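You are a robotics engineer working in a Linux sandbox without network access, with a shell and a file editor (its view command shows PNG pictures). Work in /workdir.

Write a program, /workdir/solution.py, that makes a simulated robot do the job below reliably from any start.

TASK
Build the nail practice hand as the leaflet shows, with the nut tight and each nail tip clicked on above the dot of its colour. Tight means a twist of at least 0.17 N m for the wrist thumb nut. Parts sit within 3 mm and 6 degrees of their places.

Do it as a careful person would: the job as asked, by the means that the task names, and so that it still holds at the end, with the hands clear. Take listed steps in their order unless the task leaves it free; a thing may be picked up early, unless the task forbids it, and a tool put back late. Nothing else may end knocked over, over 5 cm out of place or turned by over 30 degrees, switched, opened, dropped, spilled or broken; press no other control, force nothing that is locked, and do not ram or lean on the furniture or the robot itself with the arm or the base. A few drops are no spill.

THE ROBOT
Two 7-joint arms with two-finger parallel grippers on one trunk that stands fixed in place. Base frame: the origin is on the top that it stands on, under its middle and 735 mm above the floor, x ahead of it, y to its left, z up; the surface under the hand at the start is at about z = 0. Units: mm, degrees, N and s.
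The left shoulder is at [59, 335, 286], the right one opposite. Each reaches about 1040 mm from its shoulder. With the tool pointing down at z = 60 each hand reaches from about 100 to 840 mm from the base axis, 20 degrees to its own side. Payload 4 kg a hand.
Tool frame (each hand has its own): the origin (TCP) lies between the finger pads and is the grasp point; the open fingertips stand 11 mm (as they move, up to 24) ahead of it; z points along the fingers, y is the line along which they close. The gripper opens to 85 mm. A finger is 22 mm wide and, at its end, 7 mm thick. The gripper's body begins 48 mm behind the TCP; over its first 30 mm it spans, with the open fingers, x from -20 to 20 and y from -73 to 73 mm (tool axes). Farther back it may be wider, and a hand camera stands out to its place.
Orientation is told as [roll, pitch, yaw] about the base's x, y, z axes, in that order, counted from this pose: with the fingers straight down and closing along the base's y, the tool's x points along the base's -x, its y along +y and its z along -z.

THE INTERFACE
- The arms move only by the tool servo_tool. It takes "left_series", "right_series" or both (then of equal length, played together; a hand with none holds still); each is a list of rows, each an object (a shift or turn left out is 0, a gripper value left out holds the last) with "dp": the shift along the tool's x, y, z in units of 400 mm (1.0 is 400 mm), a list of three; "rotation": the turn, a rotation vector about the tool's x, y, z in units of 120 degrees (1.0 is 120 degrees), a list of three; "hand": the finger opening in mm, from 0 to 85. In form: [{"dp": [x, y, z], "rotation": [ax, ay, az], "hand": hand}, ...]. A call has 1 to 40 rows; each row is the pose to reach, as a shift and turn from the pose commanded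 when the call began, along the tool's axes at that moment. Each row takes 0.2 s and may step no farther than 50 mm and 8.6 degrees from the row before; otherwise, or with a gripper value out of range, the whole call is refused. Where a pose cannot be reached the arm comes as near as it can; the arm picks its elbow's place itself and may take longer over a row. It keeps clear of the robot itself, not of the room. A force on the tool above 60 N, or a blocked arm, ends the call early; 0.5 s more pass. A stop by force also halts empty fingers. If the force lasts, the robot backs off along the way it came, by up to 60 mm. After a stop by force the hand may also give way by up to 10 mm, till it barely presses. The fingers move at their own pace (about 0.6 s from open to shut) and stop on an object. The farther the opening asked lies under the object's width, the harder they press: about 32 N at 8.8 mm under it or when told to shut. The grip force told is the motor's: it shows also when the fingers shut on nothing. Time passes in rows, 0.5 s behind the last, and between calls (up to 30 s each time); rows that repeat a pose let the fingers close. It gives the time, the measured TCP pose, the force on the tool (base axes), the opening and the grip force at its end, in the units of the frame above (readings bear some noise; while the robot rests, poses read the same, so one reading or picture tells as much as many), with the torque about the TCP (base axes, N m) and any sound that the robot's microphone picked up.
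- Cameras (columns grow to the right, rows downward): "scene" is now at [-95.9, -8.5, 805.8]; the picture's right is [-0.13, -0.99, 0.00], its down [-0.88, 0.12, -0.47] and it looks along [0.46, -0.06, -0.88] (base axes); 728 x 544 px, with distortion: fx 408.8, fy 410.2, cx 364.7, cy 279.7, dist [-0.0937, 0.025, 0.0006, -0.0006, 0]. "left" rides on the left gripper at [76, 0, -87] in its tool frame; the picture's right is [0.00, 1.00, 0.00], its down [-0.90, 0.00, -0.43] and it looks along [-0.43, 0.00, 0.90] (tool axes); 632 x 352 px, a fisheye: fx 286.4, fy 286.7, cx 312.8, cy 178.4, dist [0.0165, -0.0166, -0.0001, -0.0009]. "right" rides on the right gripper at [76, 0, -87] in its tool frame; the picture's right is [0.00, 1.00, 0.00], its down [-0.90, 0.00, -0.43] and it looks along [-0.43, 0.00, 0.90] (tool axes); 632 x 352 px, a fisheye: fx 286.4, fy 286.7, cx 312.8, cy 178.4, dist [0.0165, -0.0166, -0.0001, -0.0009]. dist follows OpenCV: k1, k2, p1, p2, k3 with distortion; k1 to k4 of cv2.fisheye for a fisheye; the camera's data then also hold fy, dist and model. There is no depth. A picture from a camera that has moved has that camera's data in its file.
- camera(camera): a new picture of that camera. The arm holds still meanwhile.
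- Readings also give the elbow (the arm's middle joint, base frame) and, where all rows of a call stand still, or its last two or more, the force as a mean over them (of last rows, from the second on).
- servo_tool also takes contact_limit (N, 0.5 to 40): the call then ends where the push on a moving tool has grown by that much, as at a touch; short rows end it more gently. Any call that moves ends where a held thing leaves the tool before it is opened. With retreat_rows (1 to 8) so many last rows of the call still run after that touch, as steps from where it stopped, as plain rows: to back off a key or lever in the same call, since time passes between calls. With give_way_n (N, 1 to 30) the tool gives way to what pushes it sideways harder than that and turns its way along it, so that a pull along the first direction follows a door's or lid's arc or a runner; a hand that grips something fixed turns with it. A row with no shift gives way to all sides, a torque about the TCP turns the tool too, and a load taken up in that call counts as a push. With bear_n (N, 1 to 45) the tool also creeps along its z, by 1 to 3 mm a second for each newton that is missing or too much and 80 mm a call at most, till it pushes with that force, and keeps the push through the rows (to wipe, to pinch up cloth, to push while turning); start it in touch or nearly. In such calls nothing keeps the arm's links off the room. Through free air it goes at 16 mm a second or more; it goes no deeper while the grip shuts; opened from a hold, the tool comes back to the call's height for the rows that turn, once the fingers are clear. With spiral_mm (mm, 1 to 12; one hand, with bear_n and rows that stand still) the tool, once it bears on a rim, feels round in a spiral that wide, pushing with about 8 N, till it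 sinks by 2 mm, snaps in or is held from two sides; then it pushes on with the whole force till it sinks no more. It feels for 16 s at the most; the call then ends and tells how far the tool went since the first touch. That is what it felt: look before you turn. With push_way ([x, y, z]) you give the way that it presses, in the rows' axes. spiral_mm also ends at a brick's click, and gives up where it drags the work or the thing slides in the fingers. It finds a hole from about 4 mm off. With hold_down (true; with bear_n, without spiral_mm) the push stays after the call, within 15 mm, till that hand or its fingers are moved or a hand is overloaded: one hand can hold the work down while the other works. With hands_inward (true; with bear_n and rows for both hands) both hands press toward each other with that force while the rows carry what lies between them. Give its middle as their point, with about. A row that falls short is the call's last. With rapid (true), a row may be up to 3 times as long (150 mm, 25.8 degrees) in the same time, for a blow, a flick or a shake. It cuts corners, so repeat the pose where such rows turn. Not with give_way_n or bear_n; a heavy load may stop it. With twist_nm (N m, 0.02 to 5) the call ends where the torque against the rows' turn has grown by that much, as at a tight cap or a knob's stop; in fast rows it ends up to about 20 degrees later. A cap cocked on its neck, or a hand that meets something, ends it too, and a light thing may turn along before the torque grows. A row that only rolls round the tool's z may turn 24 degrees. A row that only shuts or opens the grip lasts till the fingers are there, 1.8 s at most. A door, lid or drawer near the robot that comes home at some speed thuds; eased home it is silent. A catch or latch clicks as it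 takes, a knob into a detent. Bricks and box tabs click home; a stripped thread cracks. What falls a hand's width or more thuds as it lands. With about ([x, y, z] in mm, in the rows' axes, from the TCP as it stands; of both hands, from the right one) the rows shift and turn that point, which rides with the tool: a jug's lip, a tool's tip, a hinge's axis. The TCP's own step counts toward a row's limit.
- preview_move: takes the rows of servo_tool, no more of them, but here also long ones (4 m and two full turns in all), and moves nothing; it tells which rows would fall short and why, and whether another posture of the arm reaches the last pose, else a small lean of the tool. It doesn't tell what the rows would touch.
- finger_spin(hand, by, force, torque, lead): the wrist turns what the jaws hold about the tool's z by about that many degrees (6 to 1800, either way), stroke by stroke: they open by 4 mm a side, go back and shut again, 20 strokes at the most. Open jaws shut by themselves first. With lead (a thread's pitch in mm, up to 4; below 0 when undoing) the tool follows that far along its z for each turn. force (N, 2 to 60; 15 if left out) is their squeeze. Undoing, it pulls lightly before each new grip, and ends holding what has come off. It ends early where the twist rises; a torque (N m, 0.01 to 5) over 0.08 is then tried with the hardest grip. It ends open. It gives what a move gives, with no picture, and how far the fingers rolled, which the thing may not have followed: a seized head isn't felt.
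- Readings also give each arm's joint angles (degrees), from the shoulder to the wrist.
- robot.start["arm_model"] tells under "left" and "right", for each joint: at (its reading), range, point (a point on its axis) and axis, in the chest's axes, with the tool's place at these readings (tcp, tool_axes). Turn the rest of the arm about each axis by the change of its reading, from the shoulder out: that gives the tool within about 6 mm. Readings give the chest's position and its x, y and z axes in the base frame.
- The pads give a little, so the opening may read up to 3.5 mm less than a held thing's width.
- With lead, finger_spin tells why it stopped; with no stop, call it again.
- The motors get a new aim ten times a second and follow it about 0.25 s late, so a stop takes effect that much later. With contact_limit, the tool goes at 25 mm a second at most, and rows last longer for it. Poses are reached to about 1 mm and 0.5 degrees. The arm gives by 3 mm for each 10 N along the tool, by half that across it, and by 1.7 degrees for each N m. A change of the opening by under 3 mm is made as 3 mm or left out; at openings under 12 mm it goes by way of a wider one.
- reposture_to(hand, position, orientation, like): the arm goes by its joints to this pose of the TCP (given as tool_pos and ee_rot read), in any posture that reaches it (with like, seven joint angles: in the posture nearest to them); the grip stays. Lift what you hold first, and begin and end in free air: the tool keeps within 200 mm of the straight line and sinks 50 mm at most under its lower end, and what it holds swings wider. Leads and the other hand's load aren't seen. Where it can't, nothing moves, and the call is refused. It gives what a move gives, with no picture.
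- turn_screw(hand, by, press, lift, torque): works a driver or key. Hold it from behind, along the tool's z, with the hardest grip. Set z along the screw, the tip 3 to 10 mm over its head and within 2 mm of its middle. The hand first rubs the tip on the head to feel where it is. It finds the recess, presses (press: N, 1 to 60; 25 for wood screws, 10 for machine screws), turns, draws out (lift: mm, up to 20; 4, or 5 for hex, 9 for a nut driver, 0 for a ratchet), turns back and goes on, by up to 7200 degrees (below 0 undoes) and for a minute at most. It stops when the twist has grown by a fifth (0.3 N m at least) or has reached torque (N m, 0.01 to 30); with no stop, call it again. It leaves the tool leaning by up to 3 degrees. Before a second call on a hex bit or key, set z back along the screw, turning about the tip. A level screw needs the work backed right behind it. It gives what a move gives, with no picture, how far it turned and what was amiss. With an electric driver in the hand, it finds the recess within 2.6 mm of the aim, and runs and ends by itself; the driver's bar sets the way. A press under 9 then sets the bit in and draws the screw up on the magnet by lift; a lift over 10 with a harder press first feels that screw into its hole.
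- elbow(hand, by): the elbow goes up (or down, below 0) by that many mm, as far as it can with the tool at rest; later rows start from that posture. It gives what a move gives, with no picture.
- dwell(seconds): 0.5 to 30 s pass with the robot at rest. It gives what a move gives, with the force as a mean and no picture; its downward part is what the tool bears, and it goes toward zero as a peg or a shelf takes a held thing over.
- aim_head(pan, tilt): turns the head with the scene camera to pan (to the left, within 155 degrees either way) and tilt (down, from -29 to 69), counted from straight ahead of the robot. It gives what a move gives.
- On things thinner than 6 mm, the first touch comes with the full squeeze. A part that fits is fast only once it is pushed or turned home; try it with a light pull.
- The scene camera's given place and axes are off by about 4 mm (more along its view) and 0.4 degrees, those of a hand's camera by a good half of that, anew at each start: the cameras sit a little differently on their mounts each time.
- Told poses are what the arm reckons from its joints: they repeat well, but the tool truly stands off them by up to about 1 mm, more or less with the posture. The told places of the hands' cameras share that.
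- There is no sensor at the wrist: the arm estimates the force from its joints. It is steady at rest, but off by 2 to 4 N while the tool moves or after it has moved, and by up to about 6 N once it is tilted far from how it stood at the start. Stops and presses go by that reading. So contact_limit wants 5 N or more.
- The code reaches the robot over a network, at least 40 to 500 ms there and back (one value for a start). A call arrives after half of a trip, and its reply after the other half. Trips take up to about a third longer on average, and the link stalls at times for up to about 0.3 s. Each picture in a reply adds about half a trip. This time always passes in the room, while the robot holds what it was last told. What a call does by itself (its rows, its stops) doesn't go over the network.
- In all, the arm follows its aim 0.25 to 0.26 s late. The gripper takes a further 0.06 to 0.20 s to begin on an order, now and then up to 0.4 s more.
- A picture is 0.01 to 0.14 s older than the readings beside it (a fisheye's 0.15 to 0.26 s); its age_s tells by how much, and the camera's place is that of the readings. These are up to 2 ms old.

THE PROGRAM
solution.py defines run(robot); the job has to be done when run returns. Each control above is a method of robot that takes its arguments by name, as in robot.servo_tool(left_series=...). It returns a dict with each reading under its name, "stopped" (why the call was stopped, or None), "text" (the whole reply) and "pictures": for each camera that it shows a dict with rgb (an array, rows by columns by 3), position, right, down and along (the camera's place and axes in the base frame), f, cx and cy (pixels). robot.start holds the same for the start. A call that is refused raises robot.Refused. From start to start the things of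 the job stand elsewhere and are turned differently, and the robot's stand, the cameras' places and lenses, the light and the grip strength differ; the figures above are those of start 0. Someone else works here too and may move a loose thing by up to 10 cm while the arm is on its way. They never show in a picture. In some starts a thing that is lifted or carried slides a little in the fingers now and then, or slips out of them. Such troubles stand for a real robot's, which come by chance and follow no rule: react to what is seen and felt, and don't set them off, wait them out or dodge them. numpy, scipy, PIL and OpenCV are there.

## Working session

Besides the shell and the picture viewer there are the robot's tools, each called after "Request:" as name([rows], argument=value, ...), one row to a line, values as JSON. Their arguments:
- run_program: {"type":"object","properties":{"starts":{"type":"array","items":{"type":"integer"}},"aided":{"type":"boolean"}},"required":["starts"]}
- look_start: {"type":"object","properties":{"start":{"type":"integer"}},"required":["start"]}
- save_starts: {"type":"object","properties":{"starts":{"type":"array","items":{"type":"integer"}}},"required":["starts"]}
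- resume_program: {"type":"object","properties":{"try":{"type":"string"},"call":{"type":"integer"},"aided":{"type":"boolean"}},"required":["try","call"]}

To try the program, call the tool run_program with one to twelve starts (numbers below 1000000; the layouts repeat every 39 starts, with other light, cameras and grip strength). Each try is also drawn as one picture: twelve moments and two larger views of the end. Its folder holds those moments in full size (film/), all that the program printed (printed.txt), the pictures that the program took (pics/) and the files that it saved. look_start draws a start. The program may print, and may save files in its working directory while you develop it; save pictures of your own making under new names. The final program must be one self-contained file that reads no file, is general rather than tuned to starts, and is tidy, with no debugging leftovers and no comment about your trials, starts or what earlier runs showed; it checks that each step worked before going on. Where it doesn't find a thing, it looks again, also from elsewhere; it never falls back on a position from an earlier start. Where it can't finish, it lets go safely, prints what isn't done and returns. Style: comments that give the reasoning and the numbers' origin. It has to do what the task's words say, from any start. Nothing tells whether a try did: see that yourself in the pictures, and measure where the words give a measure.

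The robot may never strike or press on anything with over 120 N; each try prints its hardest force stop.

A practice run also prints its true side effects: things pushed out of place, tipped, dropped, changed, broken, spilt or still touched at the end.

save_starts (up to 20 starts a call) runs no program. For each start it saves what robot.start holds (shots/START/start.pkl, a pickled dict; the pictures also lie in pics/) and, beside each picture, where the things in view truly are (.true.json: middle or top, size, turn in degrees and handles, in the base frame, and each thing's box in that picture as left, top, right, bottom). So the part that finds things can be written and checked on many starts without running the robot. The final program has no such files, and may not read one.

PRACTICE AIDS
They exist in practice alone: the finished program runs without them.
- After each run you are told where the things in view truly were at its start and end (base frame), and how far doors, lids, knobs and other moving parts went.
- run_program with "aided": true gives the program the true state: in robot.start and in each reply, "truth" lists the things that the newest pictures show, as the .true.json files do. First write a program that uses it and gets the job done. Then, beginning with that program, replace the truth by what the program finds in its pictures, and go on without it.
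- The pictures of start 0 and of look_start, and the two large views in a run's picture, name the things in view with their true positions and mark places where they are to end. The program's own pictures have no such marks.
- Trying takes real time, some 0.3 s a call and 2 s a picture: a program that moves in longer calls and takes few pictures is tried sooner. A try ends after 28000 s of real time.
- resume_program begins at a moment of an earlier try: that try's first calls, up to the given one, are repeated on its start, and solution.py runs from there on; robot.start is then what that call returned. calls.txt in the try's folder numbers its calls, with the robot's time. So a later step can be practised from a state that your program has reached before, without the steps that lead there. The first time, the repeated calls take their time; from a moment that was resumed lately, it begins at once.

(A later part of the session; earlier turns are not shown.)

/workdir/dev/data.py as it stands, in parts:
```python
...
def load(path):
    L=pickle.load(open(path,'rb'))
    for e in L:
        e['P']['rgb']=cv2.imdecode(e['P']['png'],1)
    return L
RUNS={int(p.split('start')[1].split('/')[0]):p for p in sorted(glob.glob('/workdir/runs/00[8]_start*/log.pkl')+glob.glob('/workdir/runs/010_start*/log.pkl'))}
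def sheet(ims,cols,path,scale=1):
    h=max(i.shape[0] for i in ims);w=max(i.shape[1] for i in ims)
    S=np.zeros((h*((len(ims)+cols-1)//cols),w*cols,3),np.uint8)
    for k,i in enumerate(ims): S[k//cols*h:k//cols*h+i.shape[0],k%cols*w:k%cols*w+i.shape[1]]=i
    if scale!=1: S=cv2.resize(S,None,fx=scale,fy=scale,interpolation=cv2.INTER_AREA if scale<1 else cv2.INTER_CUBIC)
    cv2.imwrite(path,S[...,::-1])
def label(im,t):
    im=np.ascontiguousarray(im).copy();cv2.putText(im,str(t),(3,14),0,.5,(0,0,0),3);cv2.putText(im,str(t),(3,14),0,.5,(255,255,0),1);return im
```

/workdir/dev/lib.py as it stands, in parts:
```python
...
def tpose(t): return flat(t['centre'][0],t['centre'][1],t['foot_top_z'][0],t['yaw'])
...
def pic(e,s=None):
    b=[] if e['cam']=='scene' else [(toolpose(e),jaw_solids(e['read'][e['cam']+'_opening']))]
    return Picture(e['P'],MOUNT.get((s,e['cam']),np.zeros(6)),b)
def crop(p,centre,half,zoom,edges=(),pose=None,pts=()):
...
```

```bash
cd /workdir && cat src/40_arm.py dev/collect.py
```

```text
# --------------------------------------------------------------------------
# The arms: reach, clearance and moves
# --------------------------------------------------------------------------
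SIDES = {"left": 1, "right": -1}
SHOULDER = np.array([60.0, 330.0, 285.7])  # the left one; these lengths are those of arm_model
UPPER_ARM, FOREARM, WRIST_TO_TCP = 420.8, 314.3, 309.5
JOINT_RANGE = np.array([175, 126, 175, 145, 175, 117, 175])
# Shoulder to wrist: the elbow's stops allow 243 to 735 mm; the rest is room for corrections.
NEAREST, FARTHEST = 256.0, 724.0
SWIVELS = np.arange(-45.0, 61.0, 7.5)  # of the elbow round the shoulder-wrist line, outward from on top
CAMERA_ON_TOOL = np.array([76.0, 0.0, -87.0])
JAW_WIDTH, JAW_THICK, WIDE_OPEN = 22.0, 7.0, 85.0
SIDE_LIMIT = 790.0  # no part of an arm goes farther sideways: a wall may stand at the table's end


def fingertip_reach(opening):
    """How far the fingertips stand ahead of the TCP (measured by touching the table)."""
    return np.interp(opening, [0, 15, 25, 40, 60, 74, 85], [24.0, 24.0, 23.6, 22.3, 18.5, 14.6, 10.6])


def gripper_balls(opening):
    """Balls (x, y, z, radius) that cover the gripper behind its pads, its cameras and the wrist."""
    y = opening / 2 + 10
    return np.array([(0, y, -15, 17), (0, -y, -15, 17), (0, 50, -58, 25), (0, -50, -58, 25),
                     (0, 46, -90, 24), (0, -46, -90, 24), (0, 0, -100, 42), (-38, 0, -140, 26),
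                     (82, 0, -105, 27), (65, 25, -155, 35), (65, -25, -155, 35),
                     (0, 0, -170, 50), (0, 0, -235, 50), (0, 0, -300, 52)], float)


def shoulder_of(side):
    return SHOULDER * (1, SIDES[side], 1)


def wrist_of(tool):
    return tool.p - WRIST_TO_TCP * tool.R[:, 2]


def best_posture(side, tool):
    """(discomfort, joint angles, elbow) of the easiest posture for a tool pose, or None.

    The links' small sideways offsets are left out, which is good to a degree or two.
    """
    sign, shoulder, wrist = SIDES[side], shoulder_of(side), wrist_of(tool)
    span = np.linalg.norm(wrist - shoulder)
    if not NEAREST <= span <= FARTHEST:
        return None
    axis = (wrist - shoulder) / span
    along = (UPPER_ARM ** 2 - FOREARM ** 2 + span ** 2) / (2 * span)
    # An upper arm that passes the vertical leaves the shoulder's joints half a turn round.
    outward = np.degrees(np.arccos(axis[2]) - np.arccos(along / UPPER_ARM))
    if outward < 4:
        return None
    top = UP - axis[2] * axis
    top /= np.linalg.norm(top) + 1e-9
    swivel = np.radians(SWIVELS)[:, None]
    elbows = shoulder + along * axis + np.sqrt(UPPER_ARM ** 2 - along ** 2) * (
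        np.cos(swivel) * top + np.sin(swivel) * sign * np.cross(top, axis))
    # Each pair of joints points the next link; the later links are then told in that link's axes.
    links = np.stack([elbows - shoulder, wrist - elbows, np.tile(tool.R[:, 2], (len(elbows), 1)),
                      np.tile(-tool.R[:, 0], (len(elbows), 1))])
    joints = []
    for k in range(3):
        x, y, z = links[..., 0], links[..., 1], links[..., 2]
        swing, bend = np.arctan2(y[k], x[k]), np.arctan2(np.hypot(x[k], y[k]), z[k])
        if k == 2:  # a nearly straight wrist bends the other way rather than swing half round
            other_way = (np.abs(swing) > np.pi / 2) & (bend < np.radians(45))
            swing, bend = np.where(other_way, swing - np.sign(swing) * np.pi, swing), np.where(other_way, -bend, bend)
        x, y = np.cos(swing) * x + np.sin(swing) * y, np.cos(swing) * y - np.sin(swing) * x
        links = np.stack([np.cos(bend) * x - np.sin(bend) * z, y, np.cos(bend) * z + np.sin(bend) * x], -1)
        joints += [swing * (sign if k else -sign), bend]
    joints.append(sign * np.arctan2(links[3, :, 1], links[3, :, 0]))
    joints = np.degrees(joints).T
    room = JOINT_RANGE - np.abs(joints)
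    cost = (np.abs(SWIVELS - 12) / 15 + np.maximum(25 - room[:, [0, 2, 4, 6]], 0).sum(1) / 5
            + np.maximum(10 - room[:, 5], 0) / 2 + np.maximum(15 - np.abs(joints[:, 5]), 0) / 8)
    cost[room[:, [0, 1, 2, 4, 5, 6]].min(1) < 4] = np.inf
    k = np.argmin(cost)
    if np.isinf(cost[k]):
        return None
    return cost[k] + (max(span - 690, 0) + max(290 - span, 0)) / 10 + max(14 - outward, 0) / 4, joints[k], elbows[k]


class Arm:
    """One arm.

    Rows count from the commanded pose, which is never told, and each move ends some 0.25 mm off it
    at random. So `aim` keeps a reckoning of it that leans on the readings only bit by bit.
    """

    def __init__(self, cell, side):
        self.cell, self.robot, self.side = cell, cell.robot, side
        self.aim = self.pose
        self.mount = np.zeros(6)  # the hand camera's true place and turn against the told ones

    def reading(self, name):
        return np.array(self.cell.readings[f"{self.side}_{name}"], float)

    @property
    def pose(self):
        turn = Rotation.from_euler("xyz", self.reading("ee_rot"), degrees=True).as_matrix()
        return Pose(self.reading("tool_pos"), turn @ FINGERS_DOWN)

    @property
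    def opening(self):
        return float(self.reading("opening"))

    def discomfort(self, tool, opening=WIDE_OPEN, margin=8.0):
        """How awkward a pose is; infinite where it is out of reach or too near something."""
        posture = best_posture(self.side, tool)
        if posture is None:
            return np.inf
        cost, _, elbow = posture
        wrist, shoulder = wrist_of(tool), shoulder_of(self.side)
        hand = gripper_balls(opening)
        links = [wrist + (elbow - wrist) * k / 4 for k in (1, 2, 3, 4)]
        links += [elbow + (shoulder - elbow) * k / 5 for k in (1, 2, 3)]
        centres = np.vstack([tool.out(hand[:, :3]), links])
        gaps = self.cell.distance_to_obstacles(centres, self.side) - np.r_[hand[:, 3], [52.0] * len(links)]
        own_base = post_distance(centres[:len(hand)], shoulder[:2], 52.0, shoulder[2] + 50) - hand[:, 3]
        gap = min(gaps.min(), own_base.min())
        return np.inf if gap < margin else cost + max(30 - gap, 0) / 10

    def follow(self, poses, opening=None, pressing=False, **options):
        """Go through the poses, one row each. Gives the reason for a stop, or None."""
        rows = []
        for pose in poses:
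            step = self.aim.inverse() * pose
            rows.append({"dp": list(step.p / 400.0),
                         "rotation": list(Rotation.from_matrix(step.R).as_rotvec(degrees=True) / 120.0)})
            if opening is not None:
                rows[-1]["hand"] = float(opening)
        stopped = self.cell.call("servo_tool", **{f"{self.side}_series": rows}, **options)["stopped"]
        off = poses[-1].step_to(self.pose)
        if stopped or "bear_n" in options or "give_way_n" in options:
            self.aim = self.pose
        elif pressing:  # the arm gives way, so the reading says nothing of the aim
            self.aim = poses[-1]
        else:
            fell_short = np.linalg.norm(off[:3]) > 2.5 or np.linalg.norm(off[3:]) > 1.5
            self.aim = poses[-1].nudged(off if fell_short else 0.35 * off)
        return stopped

    def line(self, goal, step=40.0, rest=0, **options):
        """A straight move in rows of at most `step` mm and 7 degrees, then `rest` rows of standing still."""
        start = self.aim
        way = start.step_to(goal)
        count = int(np.clip(np.ceil(max(np.linalg.norm(way[:3]) / step, np.linalg.norm(way[3:]) / 7)), 1, 40 - rest))
        return self.follow([start.nudged(way * (k + 1) / count) for k in range(count)] + [goal] * rest, **options)

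    def command(self, name, **arguments):
        """Any other control that moves this arm."""
        reply = self.cell.call(name, hand=self.side, **arguments)
        self.aim = self.pose
        return reply

    def set_jaws(self, opening):
        if abs(self.opening - opening) > 1.5:
            self.follow([self.aim] * 3, opening=opening, pressing=True)

    def route(self, goal, opening, carry_height):
        """Rows to the goal that lead up, across and down again, as low as is safe; None if there are none."""
        start, posture = self.aim, best_posture(self.side, goal)
        if posture is None:
            return None
        shoulder = shoulder_of(self.side)
        (heading0, lean0), (heading1, lean1) = heading_and_lean(start), heading_and_lean(goal)
        wrist0, wrist1 = wrist_of(start) - shoulder, wrist_of(goal) - shoulder
        swing = wrap(bearing(wrist1) - bearing(wrist0))
        # The last joint can't turn right round, so it decides which way the hand turns.
        turn = swing - SIDES[self.side] * (posture[1][6] - self.reading("joint angles")[6])
        turn += wrap(heading1 - heading0 - turn)
        count = int(max(np.linalg.norm(goal.p - start.p) / 30, abs(turn) / 6.5 + abs(lean1 - lean0) / 6.5)) + 1
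        radii = np.linalg.norm(wrist0[:2]), np.linalg.norm(wrist1[:2])
        for lift, arc, bulge in itertools.product((0, 20, 40, 60, 90, 130, 190, 260), (False, True), (0, 60, -60, 150)):
            if bulge and not arc:
                continue
            floor = min(start.p[2], goal.p[2]) + lift
            z0, z1 = max(start.p[2], floor), max(goal.p[2], floor)
            across = []
            for s in np.linspace(0, 1, count + 1):
                pose = tool_pose(start.p + s * (goal.p - start.p), heading0 + s * turn, lean0 + s * (lean1 - lean0))
                if arc:  # the wrist circles round the shoulder, which keeps it within reach
                    radius = radii[0] + s * (radii[1] - radii[0]) + bulge * np.sin(np.pi * s)
                    pose.p = shoulder + radius * toward(bearing(wrist0) + s * swing) + WRIST_TO_TCP * pose.R[:, 2]
                pose.p[2] = z0 + s * (z1 - z0)
                across.append(pose)
            if self.cell.passes_over(across, carry_height) and all(
                    np.isfinite(self.discomfort(pose, opening, margin=5.0)) for pose in across[1:]):
                corners = [start] + across + [goal]
                rows = []
                for a, b in zip(corners, corners[1:]):
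                    way = a.step_to(b)
                    parts = int(np.ceil(max(np.linalg.norm(way[:3]) / 40, np.linalg.norm(way[3:]) / 8) - 0.01))
                    rows += [a.nudged(way * (k + 1) / parts) for k in range(parts)]
                return rows
        return None

    def travel(self, goal, opening=None, carry_height=30.0):
        """Go anywhere. `carry_height` is how far the fingertips or a held thing hang under the TCP."""
        rows = self.route(goal, self.opening if opening is None else opening, carry_height)
        if rows is not None:
            for k in range(0, len(rows), 20):
                stopped = self.follow(rows[k:k + 20], opening=opening)
                if stopped:
                    raise Trouble(f"the {self.side} arm was stopped on its way: {stopped}")
                if np.linalg.norm(self.pose.p - rows[k:k + 20][-1].p) > 8:
                    break
        way = self.pose.step_to(goal)
        cramped = (JOINT_RANGE - np.abs(self.reading("joint angles")))[[0, 2, 4, 5, 6]].min() < 4
        if cramped or np.linalg.norm(way[:3]) > 8 or np.linalg.norm(way[3:]) > 3:
            self.swing_to(goal)
            if opening is not None:
                self.set_jaws(opening)
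        elif np.linalg.norm(way[:3]) > 2 or np.linalg.norm(way[3:]) > 1:
            self.line(goal)
        self.raise_elbow()

    def raise_elbow(self):
        """The elbow drifts round the shoulder-wrist line as the hand turns; bring it back on top."""
        shoulder = shoulder_of(self.side)
        axis = wrist_of(self.pose) - shoulder
        axis /= np.linalg.norm(axis)
        out = self.reading("elbow") - shoulder
        out -= (out @ axis) * axis
        highest = np.linalg.norm(out) * np.hypot(axis[0], axis[1])
        if out[2] < np.cos(np.radians(50)) * highest:
            goal = self.aim
            print("elbow", self.side, self.reading("joint angles"))  # DEV
            self.command("elbow", by=0.95 * highest - out[2])
            print("  ->", self.reading("joint angles"))  # DEV
            self.line(goal)

    def swing_to(self, goal):
        """Change the posture by the joints, high enough that the tool's dip of 50 mm meets nothing."""
        print("swing", self.side, self.pose.p, goal.p, self.reading("joint angles"))  # DEV
        self.line(self.pose.raised(max(170 - self.pose.p[2], 0)))
        above = goal.raised(max(170 - goal.p[2], 0))
        posture = best_posture(self.side, above) or best_posture(self.side, goal)
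        angles = Rotation.from_matrix(goal.R @ FINGERS_DOWN).as_euler("xyz", degrees=True)
        like = {} if posture is None else {"like": list(posture[1])}
        self.command("reposture_to", position=list(above.p), orientation=list(angles), **like)
        self.line(goal)
        if np.linalg.norm(self.pose.p - goal.p) > 8:
            raise Trouble(f"the {self.side} arm can't get to {goal.p.round()}")

    def park(self):
        """Stand high, out to its own side: clear of the other arm and of the head's view."""
        outward = 30.0 * SIDES[self.side]
        place = shoulder_of(self.side) + 450 * toward(outward)
        goal = tool_pose((place[0], place[1], 430.0), outward - 90.0 * SIDES[self.side])
        if np.linalg.norm(self.pose.p - goal.p) > 20:
            self.travel(goal)
import pickle,time
class Cell:
    def __init__(s,robot):
        s.robot=robot;s.readings=robot.start;s.T={};s.note(robot.start);s.log=[]
        s.arms={k:Arm(s,k) for k in SIDES}
    def note(s,r):
        tr=r.get('truth') or []
        for t in tr:
            n=t['name']
            if n=='practice finger':
                c=np.array(t['centre']); ks=[k for k in (n+'0',n+'1') if k in s.T]
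                d=[np.linalg.norm(c-s.T[k]['centre']) for k in ks]
                n=ks[int(np.argmin(d))] if len(ks)==2 or (ks and min(d)<3) else n+str(len(ks))
            s.T[n]=t
    def pose(s,n):
        t=s.T[n];return flat(t['centre'][0],t['centre'][1],t['foot_top_z'][0],t['yaw'])
    def call(s,name,**kw):
        r=getattr(s.robot,name)(**kw)
        if 'left_tool_pos' in r: s.readings=r
        return r
    def distance_to_obstacles(s,P,side):
        q=s.pose('practice hand leaflet').into(P)
        leaf=np.maximum(box_distance(q,(-210,-96,-100),(210,100,265)),(-q[:,1]-96+q[:,2]*170/265)*-0.842)
        o=shoulder_of('left' if side=='right' else 'right')
        return np.min([leaf,P[:,2]+8,SIDE_LIMIT-np.abs(P[:,1]),post_distance(P,(0,0),53,62),box_distance(P,(-60,-28,60),(79,28,114)),box_distance(P,(-150,-25,100),(15,25,900)),post_distance(P,o[:2],75,760)],0)
    def passes_over(s,poses,h):
        P=np.array([p.p for p in poses])
        return np.linalg.norm(P[0]-P[-1])<20 or (P[1:-1,2]-h>70).all()
    def pic(s,cam,tag):
        r=s.robot.camera(camera=cam);s.note(r)
        P=dict(r['pictures'][cam]);P['png']=cv2.imencode('.png',P.pop('rgb'))[1]
        s.log.append(dict(cam=cam,tag=tag,P=P,truth=r['truth'],world=dict(s.T),read={k:v for k,v in s.readings.items() if k not in('text','pictures','truth','arm_model')}))
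def viewpose(arm,target,dist,headings,opening,off=20):
    best=(np.inf,None)
    for h in headings:
        for lean in(-15,0,10,20,30,45,60):
          for ang in(0,15,30,45,55):
            t=tool_pose((0,0,0),h,lean)
            # ray from the camera to the target: ang out from vertical toward heading, or back
            for sg in((1,) if ang==0 else (1,-1)):
                a=sg*ang; inpic=lean-a  # angle from tool z toward the jaws
                if not 8<=inpic<=30: continue
                ray=np.sin(np.radians(a))*toward(h)-np.cos(np.radians(a))*UP
                t2=t.shifted(target-ray*dist-t.R@CAMERA_ON_TOOL)
                if t2.p[2]<60: continue
                c=arm.discomfort(t2,opening)+ang/5+abs(inpic-off)/10+abs(wrap(h-heading_and_lean(arm.pose)[0]))/200
                if c<best[0]: best=(c,t2)
    return best
def run(robot):
    c=Cell(robot);rng=np.random.default_rng(int(abs(robot.start['left_tool_pos'][0])*10))
    t0=time.time()
    for a in c.arms.values(): a.park()
    c.pic('scene','scene')
    rest=c.pose('practice hand rest')
    names=[n for n in c.T if any(k in n for k in('piece','nail tip','finger','thumb')) and 'tray' not in n]
    H=range(0,360,30)
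    def cost(a,n): return min(viewpose(a,c.pose(n).p,150,H,85)[0],20+viewpose(a,c.pose(n).p,260,H,85)[0])
    who={n:min(c.arms,key=lambda k:cost(c.arms[k],n)+(1.5 if (k=='left')!=('piece' in n or 'nut' in n) else 0)) for n in names}
    for side,a in c.arms.items():
        def go(target,dist,hs,tag,opening=85):
            k,t=viewpose(a,np.array(target),dist,hs,opening)
            if t is None: k,t=viewpose(a,np.array(target),dist,H,opening)
            for d in (200,260,330):
                if t is None: k,t=viewpose(a,np.array(target),d,H,opening)
            if t is None: print('no view',tag);return
            try: a.travel(t,opening)
            except (Trouble,robot.Refused) as e: print('trouble',tag,e);return
            c.pic(side,tag)
            if np.abs(a.pose.step_to(t)).max()>1.5: print(tag,side,np.round(a.pose.step_to(t),1),a.reading('joint angles').round())
        h0=bearing(rest.p-shoulder_of(side))
        for h in(h0-80,h0+80): go(rest.out((0,-30,14)),230,[h-15,h,h+15],'rest')
        tray='palm parts tray' if side=='left' else 'finger parts tray'
        mine=[n for n in names if who[n]==side]
        if mine: go(np.mean([c.pose(n).p for n in mine],0),260,H,'survey')
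        for n in mine:
            if 'finger' in n and rng.random()<.4: continue
            y=c.pose(n).yaw
            go(c.pose(n).p+[*rng.normal(0,4,2),8],150 if 'nail' not in n else 135,[y+90,y-90],n)
        a.park()
    print('real',time.time()-t0)
    pickle.dump(c.log,open('log.pkl','wb'))
```

```bash
cd /workdir && cat dev/lib.py dev/data.py dev/t_scene.py dev/cal.py build.sh tmp/tab.py; ls tmp runs; python3 tmp/tab.py 0 1
```

```text
import sys,glob;sys.path.insert(0,'/workdir/dev')
for _f in sorted(glob.glob('/workdir/src/[0-8]*.py')): exec(compile(open(_f).read(),_f,'exec'))
from data import *
import pickle,os
def tpose(t): return flat(t['centre'][0],t['centre'][1],t['foot_top_z'][0],t['yaw'])
def toolpose(e):
    s=e['cam'];r=e['read'];return Pose(r[s+'_tool_pos'],Rotation.from_euler('xyz',r[s+'_ee_rot'],degrees=True).as_matrix()@FINGERS_DOWN)
MOUNT=pickle.load(open('/workdir/tmp/mount.pkl','rb')) if os.path.exists('/workdir/tmp/mount.pkl') else {}
def pic(e,s=None):
    b=[] if e['cam']=='scene' else [(toolpose(e),jaw_solids(e['read'][e['cam']+'_opening']))]
    return Picture(e['P'],MOUNT.get((s,e['cam']),np.zeros(6)),b)
def crop(p,centre,half,zoom,edges=(),pose=None,pts=()):
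    c=p.pixels(np.asarray(centre,float));h=half/p.scale_at(np.asarray(centre,float));z=zoom/(2*h)
    M=np.array([[z,0,zoom/2-z*c[0]],[0,z,zoom/2-z*c[1]]]);im=cv2.warpAffine(p.rgb,M,(zoom,zoom),flags=cv2.INTER_CUBIC).clip(0,255).astype(np.uint8)
    def dot(uv,col):
        for q in (uv*z+M[:,2]).reshape(-1,2): cv2.circle(im,tuple(int(v) for v in q*16),16,col,-1,cv2.LINE_AA,4)
    for e in edges:
        if e.picture is p:
            dot(p.pixels(pose.out(e.points)),(0,0,255));dot(e.found[e.weights>.3],(0,200,0))
    for q in pts: dot(p.pixels(q),(255,0,255))
    return im
import pickle,glob,cv2,numpy as np
def load(path):
    L=pickle.load(open(path,'rb'))
    for e in L:
        e['P']['rgb']=cv2.imdecode(e['P']['png'],1)
    return L
RUNS={int(p.split('start')[1].split('/')[0]):p for p in sorted(glob.glob('/workdir/runs/00[8]_start*/log.pkl')+glob.glob('/workdir/runs/010_start*/log.pkl'))}
def sheet(ims,cols,path,scale=1):
    h=max(i.shape[0] for i in ims);w=max(i.shape[1] for i in ims)
    S=np.zeros((h*((len(ims)+cols-1)//cols),w*cols,3),np.uint8)
    for k,i in enumerate(ims): S[k//cols*h:k//cols*h+i.shape[0],k%cols*w:k%cols*w+i.shape[1]]=i
    if scale!=1: S=cv2.resize(S,None,fx=scale,fy=scale,interpolation=cv2.INTER_AREA if scale<1 else cv2.INTER_CUBIC)
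    cv2.imwrite(path,S[...,::-1])
def label(im,t):
    im=np.ascontiguousarray(im).copy();cv2.putText(im,str(t),(3,14),0,.5,(0,0,0),3);cv2.putText(im,str(t),(3,14),0,.5,(255,255,0),1);return im
from lib import *
import time
KIND={'palm piece':'palm','hand back piece':'back','wrist thumb nut':'nut','practice thumb':'thumb','practice finger':'finger','practice finger0':'finger','practice finger1':'finger','practice long finger':'long finger','practice little finger':'little finger',**{c+' nail tip':c+' tip' for c in('red','pink','purple','teal','white')}}
def err(P,t,mod=360):
    if t is None: return None
    T=tpose(t);return f'{np.linalg.norm((P.p-T.p)[:2]):.0f}/{(P.yaw-T.yaw+mod/2)%mod-mod/2:.0f}'
def compare(found,W,vis):
    out=[];left=list(found)
    for n,t in W.items():
        if n not in KIND: continue
        T=tpose(t);m=[f for f in left if np.linalg.norm((f[1].pose.p-T.p)[:2])<20]
        if not m:
            if vis(n,T): out.append(f'MISS {KIND[n]}')
            continue
        k,f=m[0];left.remove(m[0])
        if k!=KIND[n]: out.append(f'{KIND[n]} AS {k}')
        elif k!='nut' and abs(wrap(f.pose.yaw-T.yaw))>15: out.append(f'{k} yaw {wrap(f.pose.yaw-T.yaw):.0f}')
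    return out+[f'FALSE {k} {f.pose.p[:2].round()} {f.match:.2f}' for k,f in left]
if __name__=='__main__':
  for s in [int(a) for a in sys.argv[1:]] or sorted(RUNS):
    L=load(RUNS[s]);e=L[0];p=pic(e);W=e['world'];t0=time.time()
    lk,lp=find_leaflet(p);t1=time.time();p.blinds.append((lp,SHAPES['leaflet']))
    r=find_rest(p,*WORK_AREA);t2=time.time();tr=find_trays(p,r.pose);t3=time.time()
    g=lambda q:4. if any(box_distance(T.into(q)[:2],(-140,-120),(140,120))<0 for _,T in tr) else 0.
    F=find_parts(p,*WORK_AREA,g);t4=time.time()
    Wl=L[-1]['world']
    print(s,f'leaf {lk:.2f}',err(lp,W['practice hand leaflet']),f'rest {r.match:.2f}',err(r.pose,W['practice hand rest']),'trays',[err(T,Wl.get(n),180) for (_,T),n in zip(tr,('palm parts tray','finger parts tray'))],compare(F,W,lambda n,T:True),np.diff([t0,t1,t2,t3,t4]).round(1))
from lib import *
D0=np.array([(85.6,6.7),(47,-81.9),(4.9,-105.3),(-41.9,-87.9),(-83,-60.6)]);Z0=14.
TINT=[(1,-.5,-.5),(.33,.33,.33),(.8,-.3,0),(.2,-.6,.8),(-.7,.5,.4)]
obs=[];ims=[]
for s,path in RUNS.items():
    for i,e in enumerate(load(path)):
        if e['cam']=='scene' or not any(t['name']=='practice hand rest' for t in e['truth']): continue
        p=pic(e);T=tpose(e['world']['practice hand rest'])
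        S=[Solid(circle(*d,Z0,5),t) for d,t in zip(D0,TINT)]
        if p.shows(T.out(np.c_[D0,[Z0]*5])).sum()<4 or np.linalg.norm(p.camera.p-T.p)>300: continue
        f=fit([p],S,T,[5,5,4,.5,.5,1],reach=7)
        got=[]
        for k in range(5):
            c=f.pose.out([*D0[k],Z0]);v=c-p.camera.p
            if -v[2]/np.linalg.norm(v)<.7: continue
            g=fit([p],[Solid(circle(0,0,0,5),TINT[k])],Pose(c,np.eye(3)),[2,2,0,0,0,0],reach=2)
            m=g.edges[0].misses(g.pose) if g.edges else None
            if g.seen==1 and g.match>.75 and m.std()<.3: got.append((k,p.pixels(g.pose.p),-m.mean()*p.scale_at(c)))
        if len(got)>=3: obs.append((s,e['cam'],tuple(T.p[:2])+(round(T.yaw),),p,got,e['tag']))
print(len(obs),'radius excess',np.mean([g[2] for o in obs for g in o[4]]))
cams=sorted({o[:2] for o in obs});rests=sorted({(o[0],o[2]) for o in obs})
def unpack(x): return np.c_[x[:10].reshape(5,2),[x[10]]*5],x[11:11+6*len(cams)].reshape(-1,6),x[11+6*len(cams):11+6*len(cams)+3*len(rests)].reshape(-1,3),x[11+6*len(cams)+3*len(rests):].reshape(-1,3)
def res(x,show=False):
    D,M,R,K=unpack(x);r=[]
    for n,(s,c,T,p,got,tag) in enumerate(obs):
        p.remount(M[cams.index((s,c))]);d=R[rests.index((s,T))];P=flat(T[0]+d[0],T[1]+d[1],0,T[2]+d[2]).shifted(K[n])
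        r.append((p.pixels(P.out(D[[g[0] for g in got]]))-[g[1] for g in got]).ravel()/.15)
    if show: print('px rms',np.concatenate(r).std()*.15)
    return np.concatenate(r+[(M/[2,2,2.5,.2,.2,.2]).ravel(),(R/[.6,.6,.3]).ravel(),K.ravel()/.35])
x=np.r_[D0.ravel(),Z0,np.zeros(6*len(cams)+3*len(rests)+3*len(obs))]
for it in range(4):
    r=res(x);J=np.stack([(res(x+.01*e)-r)/.01 for e in np.eye(len(x))],1)
    for j in range(4):
        w=np.ones(len(r)) if it==0 else 1/(1+(r/3)**2)
        dx=-np.linalg.solve((J.T*w)@J,(J.T*w)@r);x=x+dx;r=res(x)
    res(x,1)
D,M,R,K=unpack(x)
np.set_printoptions(precision=2,suppress=True,linewidth=150)
print(D);print('sd',np.sqrt(np.diag(np.linalg.inv(J.T@J)))[:11]);print('mount sd',M.std(0),'mean',M.mean(0),'rest',R.std(0),'kin',K.std(0))
print(M[:8])
pickle.dump({c:m for c,m in zip(cams,M)},open('/workdir/tmp/mount.pkl','wb'))
pickle.dump({k:flat(k[1][0]+d[0],k[1][1]+d[1],0,k[1][2]+d[2]).__dict__ for k,d in zip(rests,R)},open('/workdir/tmp/rests.pkl','wb'))
print(len(cams))
#!/bin/bash
# ./build.sh file...  -> solution.py
cd /workdir; cat "$@" > solution.py; python3 -m py_compile solution.py && wc -l solution.py
import json,pickle,sys
for s in map(int,sys.argv[1:]):
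    T={}
    for c in ['scene','left','right']:
        for t in json.load(open(f'shots/{s}/pics/000_{c}.true.json'))['things']:
            T[(t['name'],tuple(t.get('centre',t.get('top'))))]=t
    print('==',s,' | '.join((f"{t['name'].replace('practice ','').replace(' nail tip','').replace(' piece','').replace('finger','f').replace('wrist thumb ','').replace('hand ','')} {int(t['centre'][0])},{int(t['centre'][1])},{int(t['centre'][2])} y{int(t['yaw'])}"+(f" T{t['tilt']}" if t['tilt'] else '')) if 'yaw' in t else str(t) for t in T.values()))
runs:
002_start1
004_start1
005_start1
006_start1
007_start0
007_start1
008_start0
008_start1
009_start1
010_start10
010_start11
010_start12
010_start13
010_start2
010_start3
010_start4
010_start5
010_start6
010_start7
010_start8
010_start9

tmp:
a.png
b.png
calL.npy
leaf.pkl
m1.png
m2.png
mont.py
mount.pkl
rests.pkl
tab.py
== 0 rest 547,73,31 y-86 | palm 790,-15,16 y170 | thumb 301,24,12 y91 | f 373,-43,12 y169 | long f 265,-68,12 y-180 | f 190,-102,12 y92 | little f 314,-54,12 y180 | back 924,-53,10 y19 | red 378,30,8 y172 | white 377,115,4 y-143 | pink 164,57,8 y152 | purple 104,101,4 y-108 | teal 91,27,4 y-79 | nut 798,84,11 y-77 | leaflet 499,-314,133 y178 | f parts tray 265,-35,5 y-180
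== 1 rest 335,223,31 y-87 | palm 419,439,16 y-93 | thumb 402,-134,12 y-90 | f 411,13,12 y-90 | long f 418,-85,12 y-90 | f 390,-197,12 y-72 | little f 404,-36,12 y-90 | back 425,569,10 y-93 | red 294,-15,8 y106 | white 247,-231,4 y59 | pink 281,-85,8 y-10 | purple 232,34,4 y27 | teal 310,-258,4 y178 | nut 318,626,11 y116 | leaflet 652,290,133 y-91 | f parts tray 385,-85,5 y-90
```

View /workdir/start0/pics/000_scene.png

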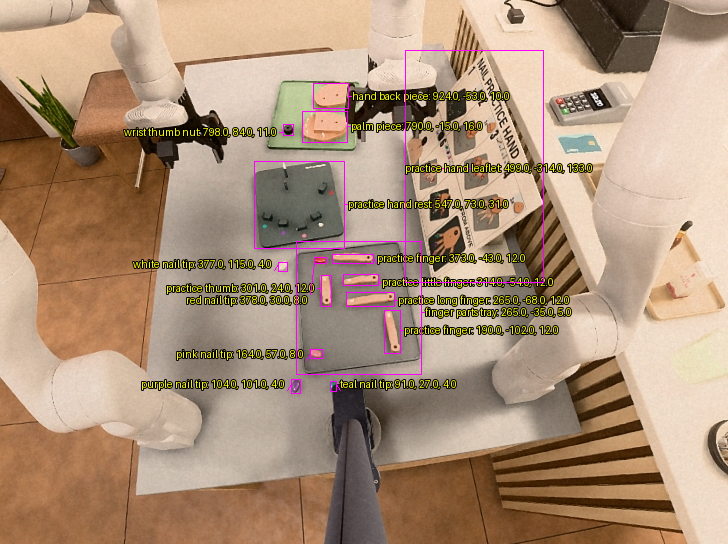

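```bash
cd /workdir/dev && cat > /tmp/a.py <<'E'
from lib import *
ims=[]
for s in (4,5):
    L=load(RUNS[s])
    for e in L:
        if e['tag'] in('palm piece','hand back piece','wrist thumb nut'):
            p=pic(e,s);t=e['world'][e['tag']];ims.append(label(crop(p,tpose(t).p+[0,0,8],75 if 'nut' not in e['tag'] else 25,400),e['tag']))
            if s==4: print(t)
sheet(ims,3,'/workdir/tmp/a.png')
E
PYTHONPATH=. python3 /tmp/a.py; cd ..; python3 tmp/tab.py 0 2 3 6 13 15 17 18 23 24 25 | python3 -c "
import sys
for l in sys.stdin:
    p=l.strip().split(' | ');print(p[0],[q for q in p[1:] if q.split()[0] in('palm','back','nut')])"
```

```text
== 0 rest 547,73,31 y-86 ['palm 790,-15,16 y170', 'back 924,-53,10 y19', 'nut 798,84,11 y-77']
== 2 rest 541,28,31 y-1 ['palm 768,-67,16 y180', 'back 898,-67,10 y180', 'nut 759,105,7 y-101']
== 3 rest 554,59,31 y4 ['palm 775,-86,16 y-178', 'back 905,-82,10 y-178', 'nut 731,165,7 y-97']
== 6 rest 542,34,31 y-171 ['palm 791,3,16 y170', 'back 919,-20,10 y170', 'nut 981,74,11 y-134']
== 13 rest 570,-39,31 y-5 ['palm 768,-67,16 y-180', 'back 898,-66,10 y-180', 'nut 724,242,7 y-107']
== 15 rest 550,51,31 y164 ['palm 810,-69,16 y179', 'back 943,15,10 y-26', 'nut 749,204,7 y6']
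== 17 rest 541,38,31 y-177 ['palm 786,18,16 y156', 'back 902,-60,10 y119', 'nut 911,76,11 y51']
== 18 rest 543,37,31 y-175 ['palm 822,-67,16 y-161', 'back 963,-24,10 y-154', 'nut 781,39,11 y-171']
== 23 rest 552,22,31 y179 ['palm 781,-18,16 y163', 'back 922,-81,10 y-13', 'nut 840,70,11 y-17']
== 24 rest 538,19,31 y-178 ['palm 791,-21,16 y163', 'back 915,-59,10 y163', 'nut 888,91,11 y-168']
== 25 rest 547,36,31 y180 ['palm 782,-21,16 y178', 'back 912,-25,10 y178', 'nut 800,102,11 y18']Traceback (most recent call last):
  File "/tmp/a.py", line 1, in <module>
    from lib import *
  File "/workdir/dev/lib.py", line 2, in <module>
    for _f in sorted(glob.glob('/workdir/src/[0-8]*.py')): exec(compile(open(_f).read(),_f,'exec'))
                                                           ~~~~^^^^^^^^^^^^^^^^^^^^^^^^^^^^^^^^^^^^
  File "/workdir/src/00_head.py", line 5, in <module>
    import cv2
ModuleNotFoundError: No module named 'cv2'
```

View /workdir/tmp/a.png

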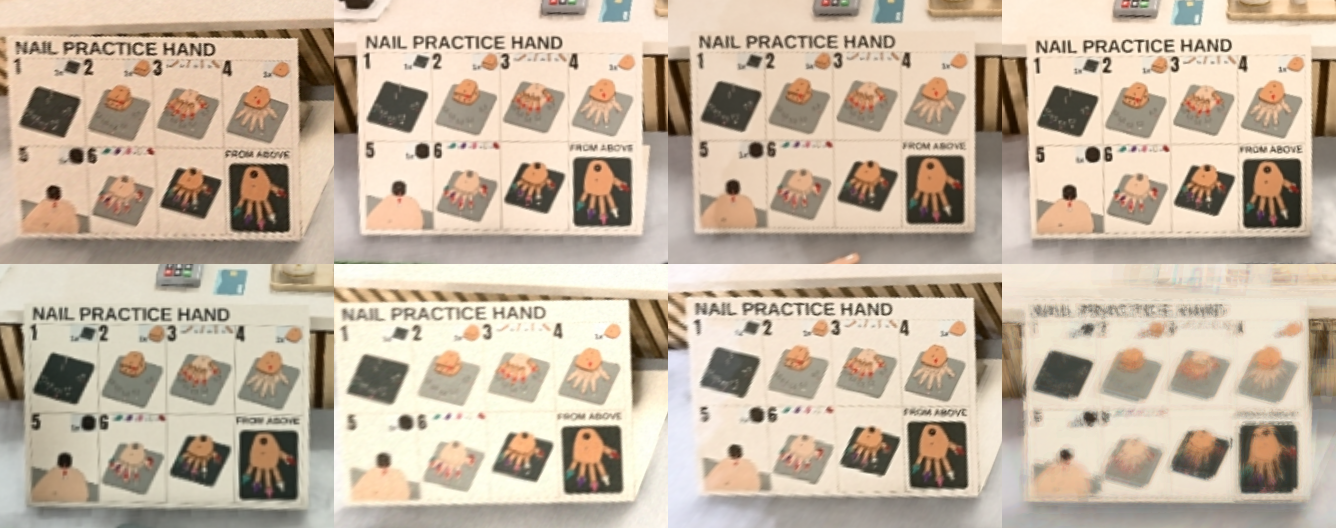

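```bash
cd /workdir/dev && cp /tmp/a.py _a.py && python3 _a.py
```

```text
{'name': 'palm piece', 'centre': [312.0, 425.0, 16.0], 'size': [99.0, 118.0, 24.0], 'yaw': -78.0, 'tilt': 0, 'foot_top_z': [4.0, 28.0]}
{'name': 'hand back piece', 'centre': [286.0, 552.0, 10.0], 'size': [99.0, 118.0, 12.0], 'yaw': -78.0, 'tilt': 0, 'foot_top_z': [4.0, 16.0]}
{'name': 'wrist thumb nut', 'centre': [196.0, 495.0, 11.0], 'size': [25.0, 25.0, 14.0], 'yaw': -24.0, 'tilt': 0, 'foot_top_z': [4.0, 18.0]}
```

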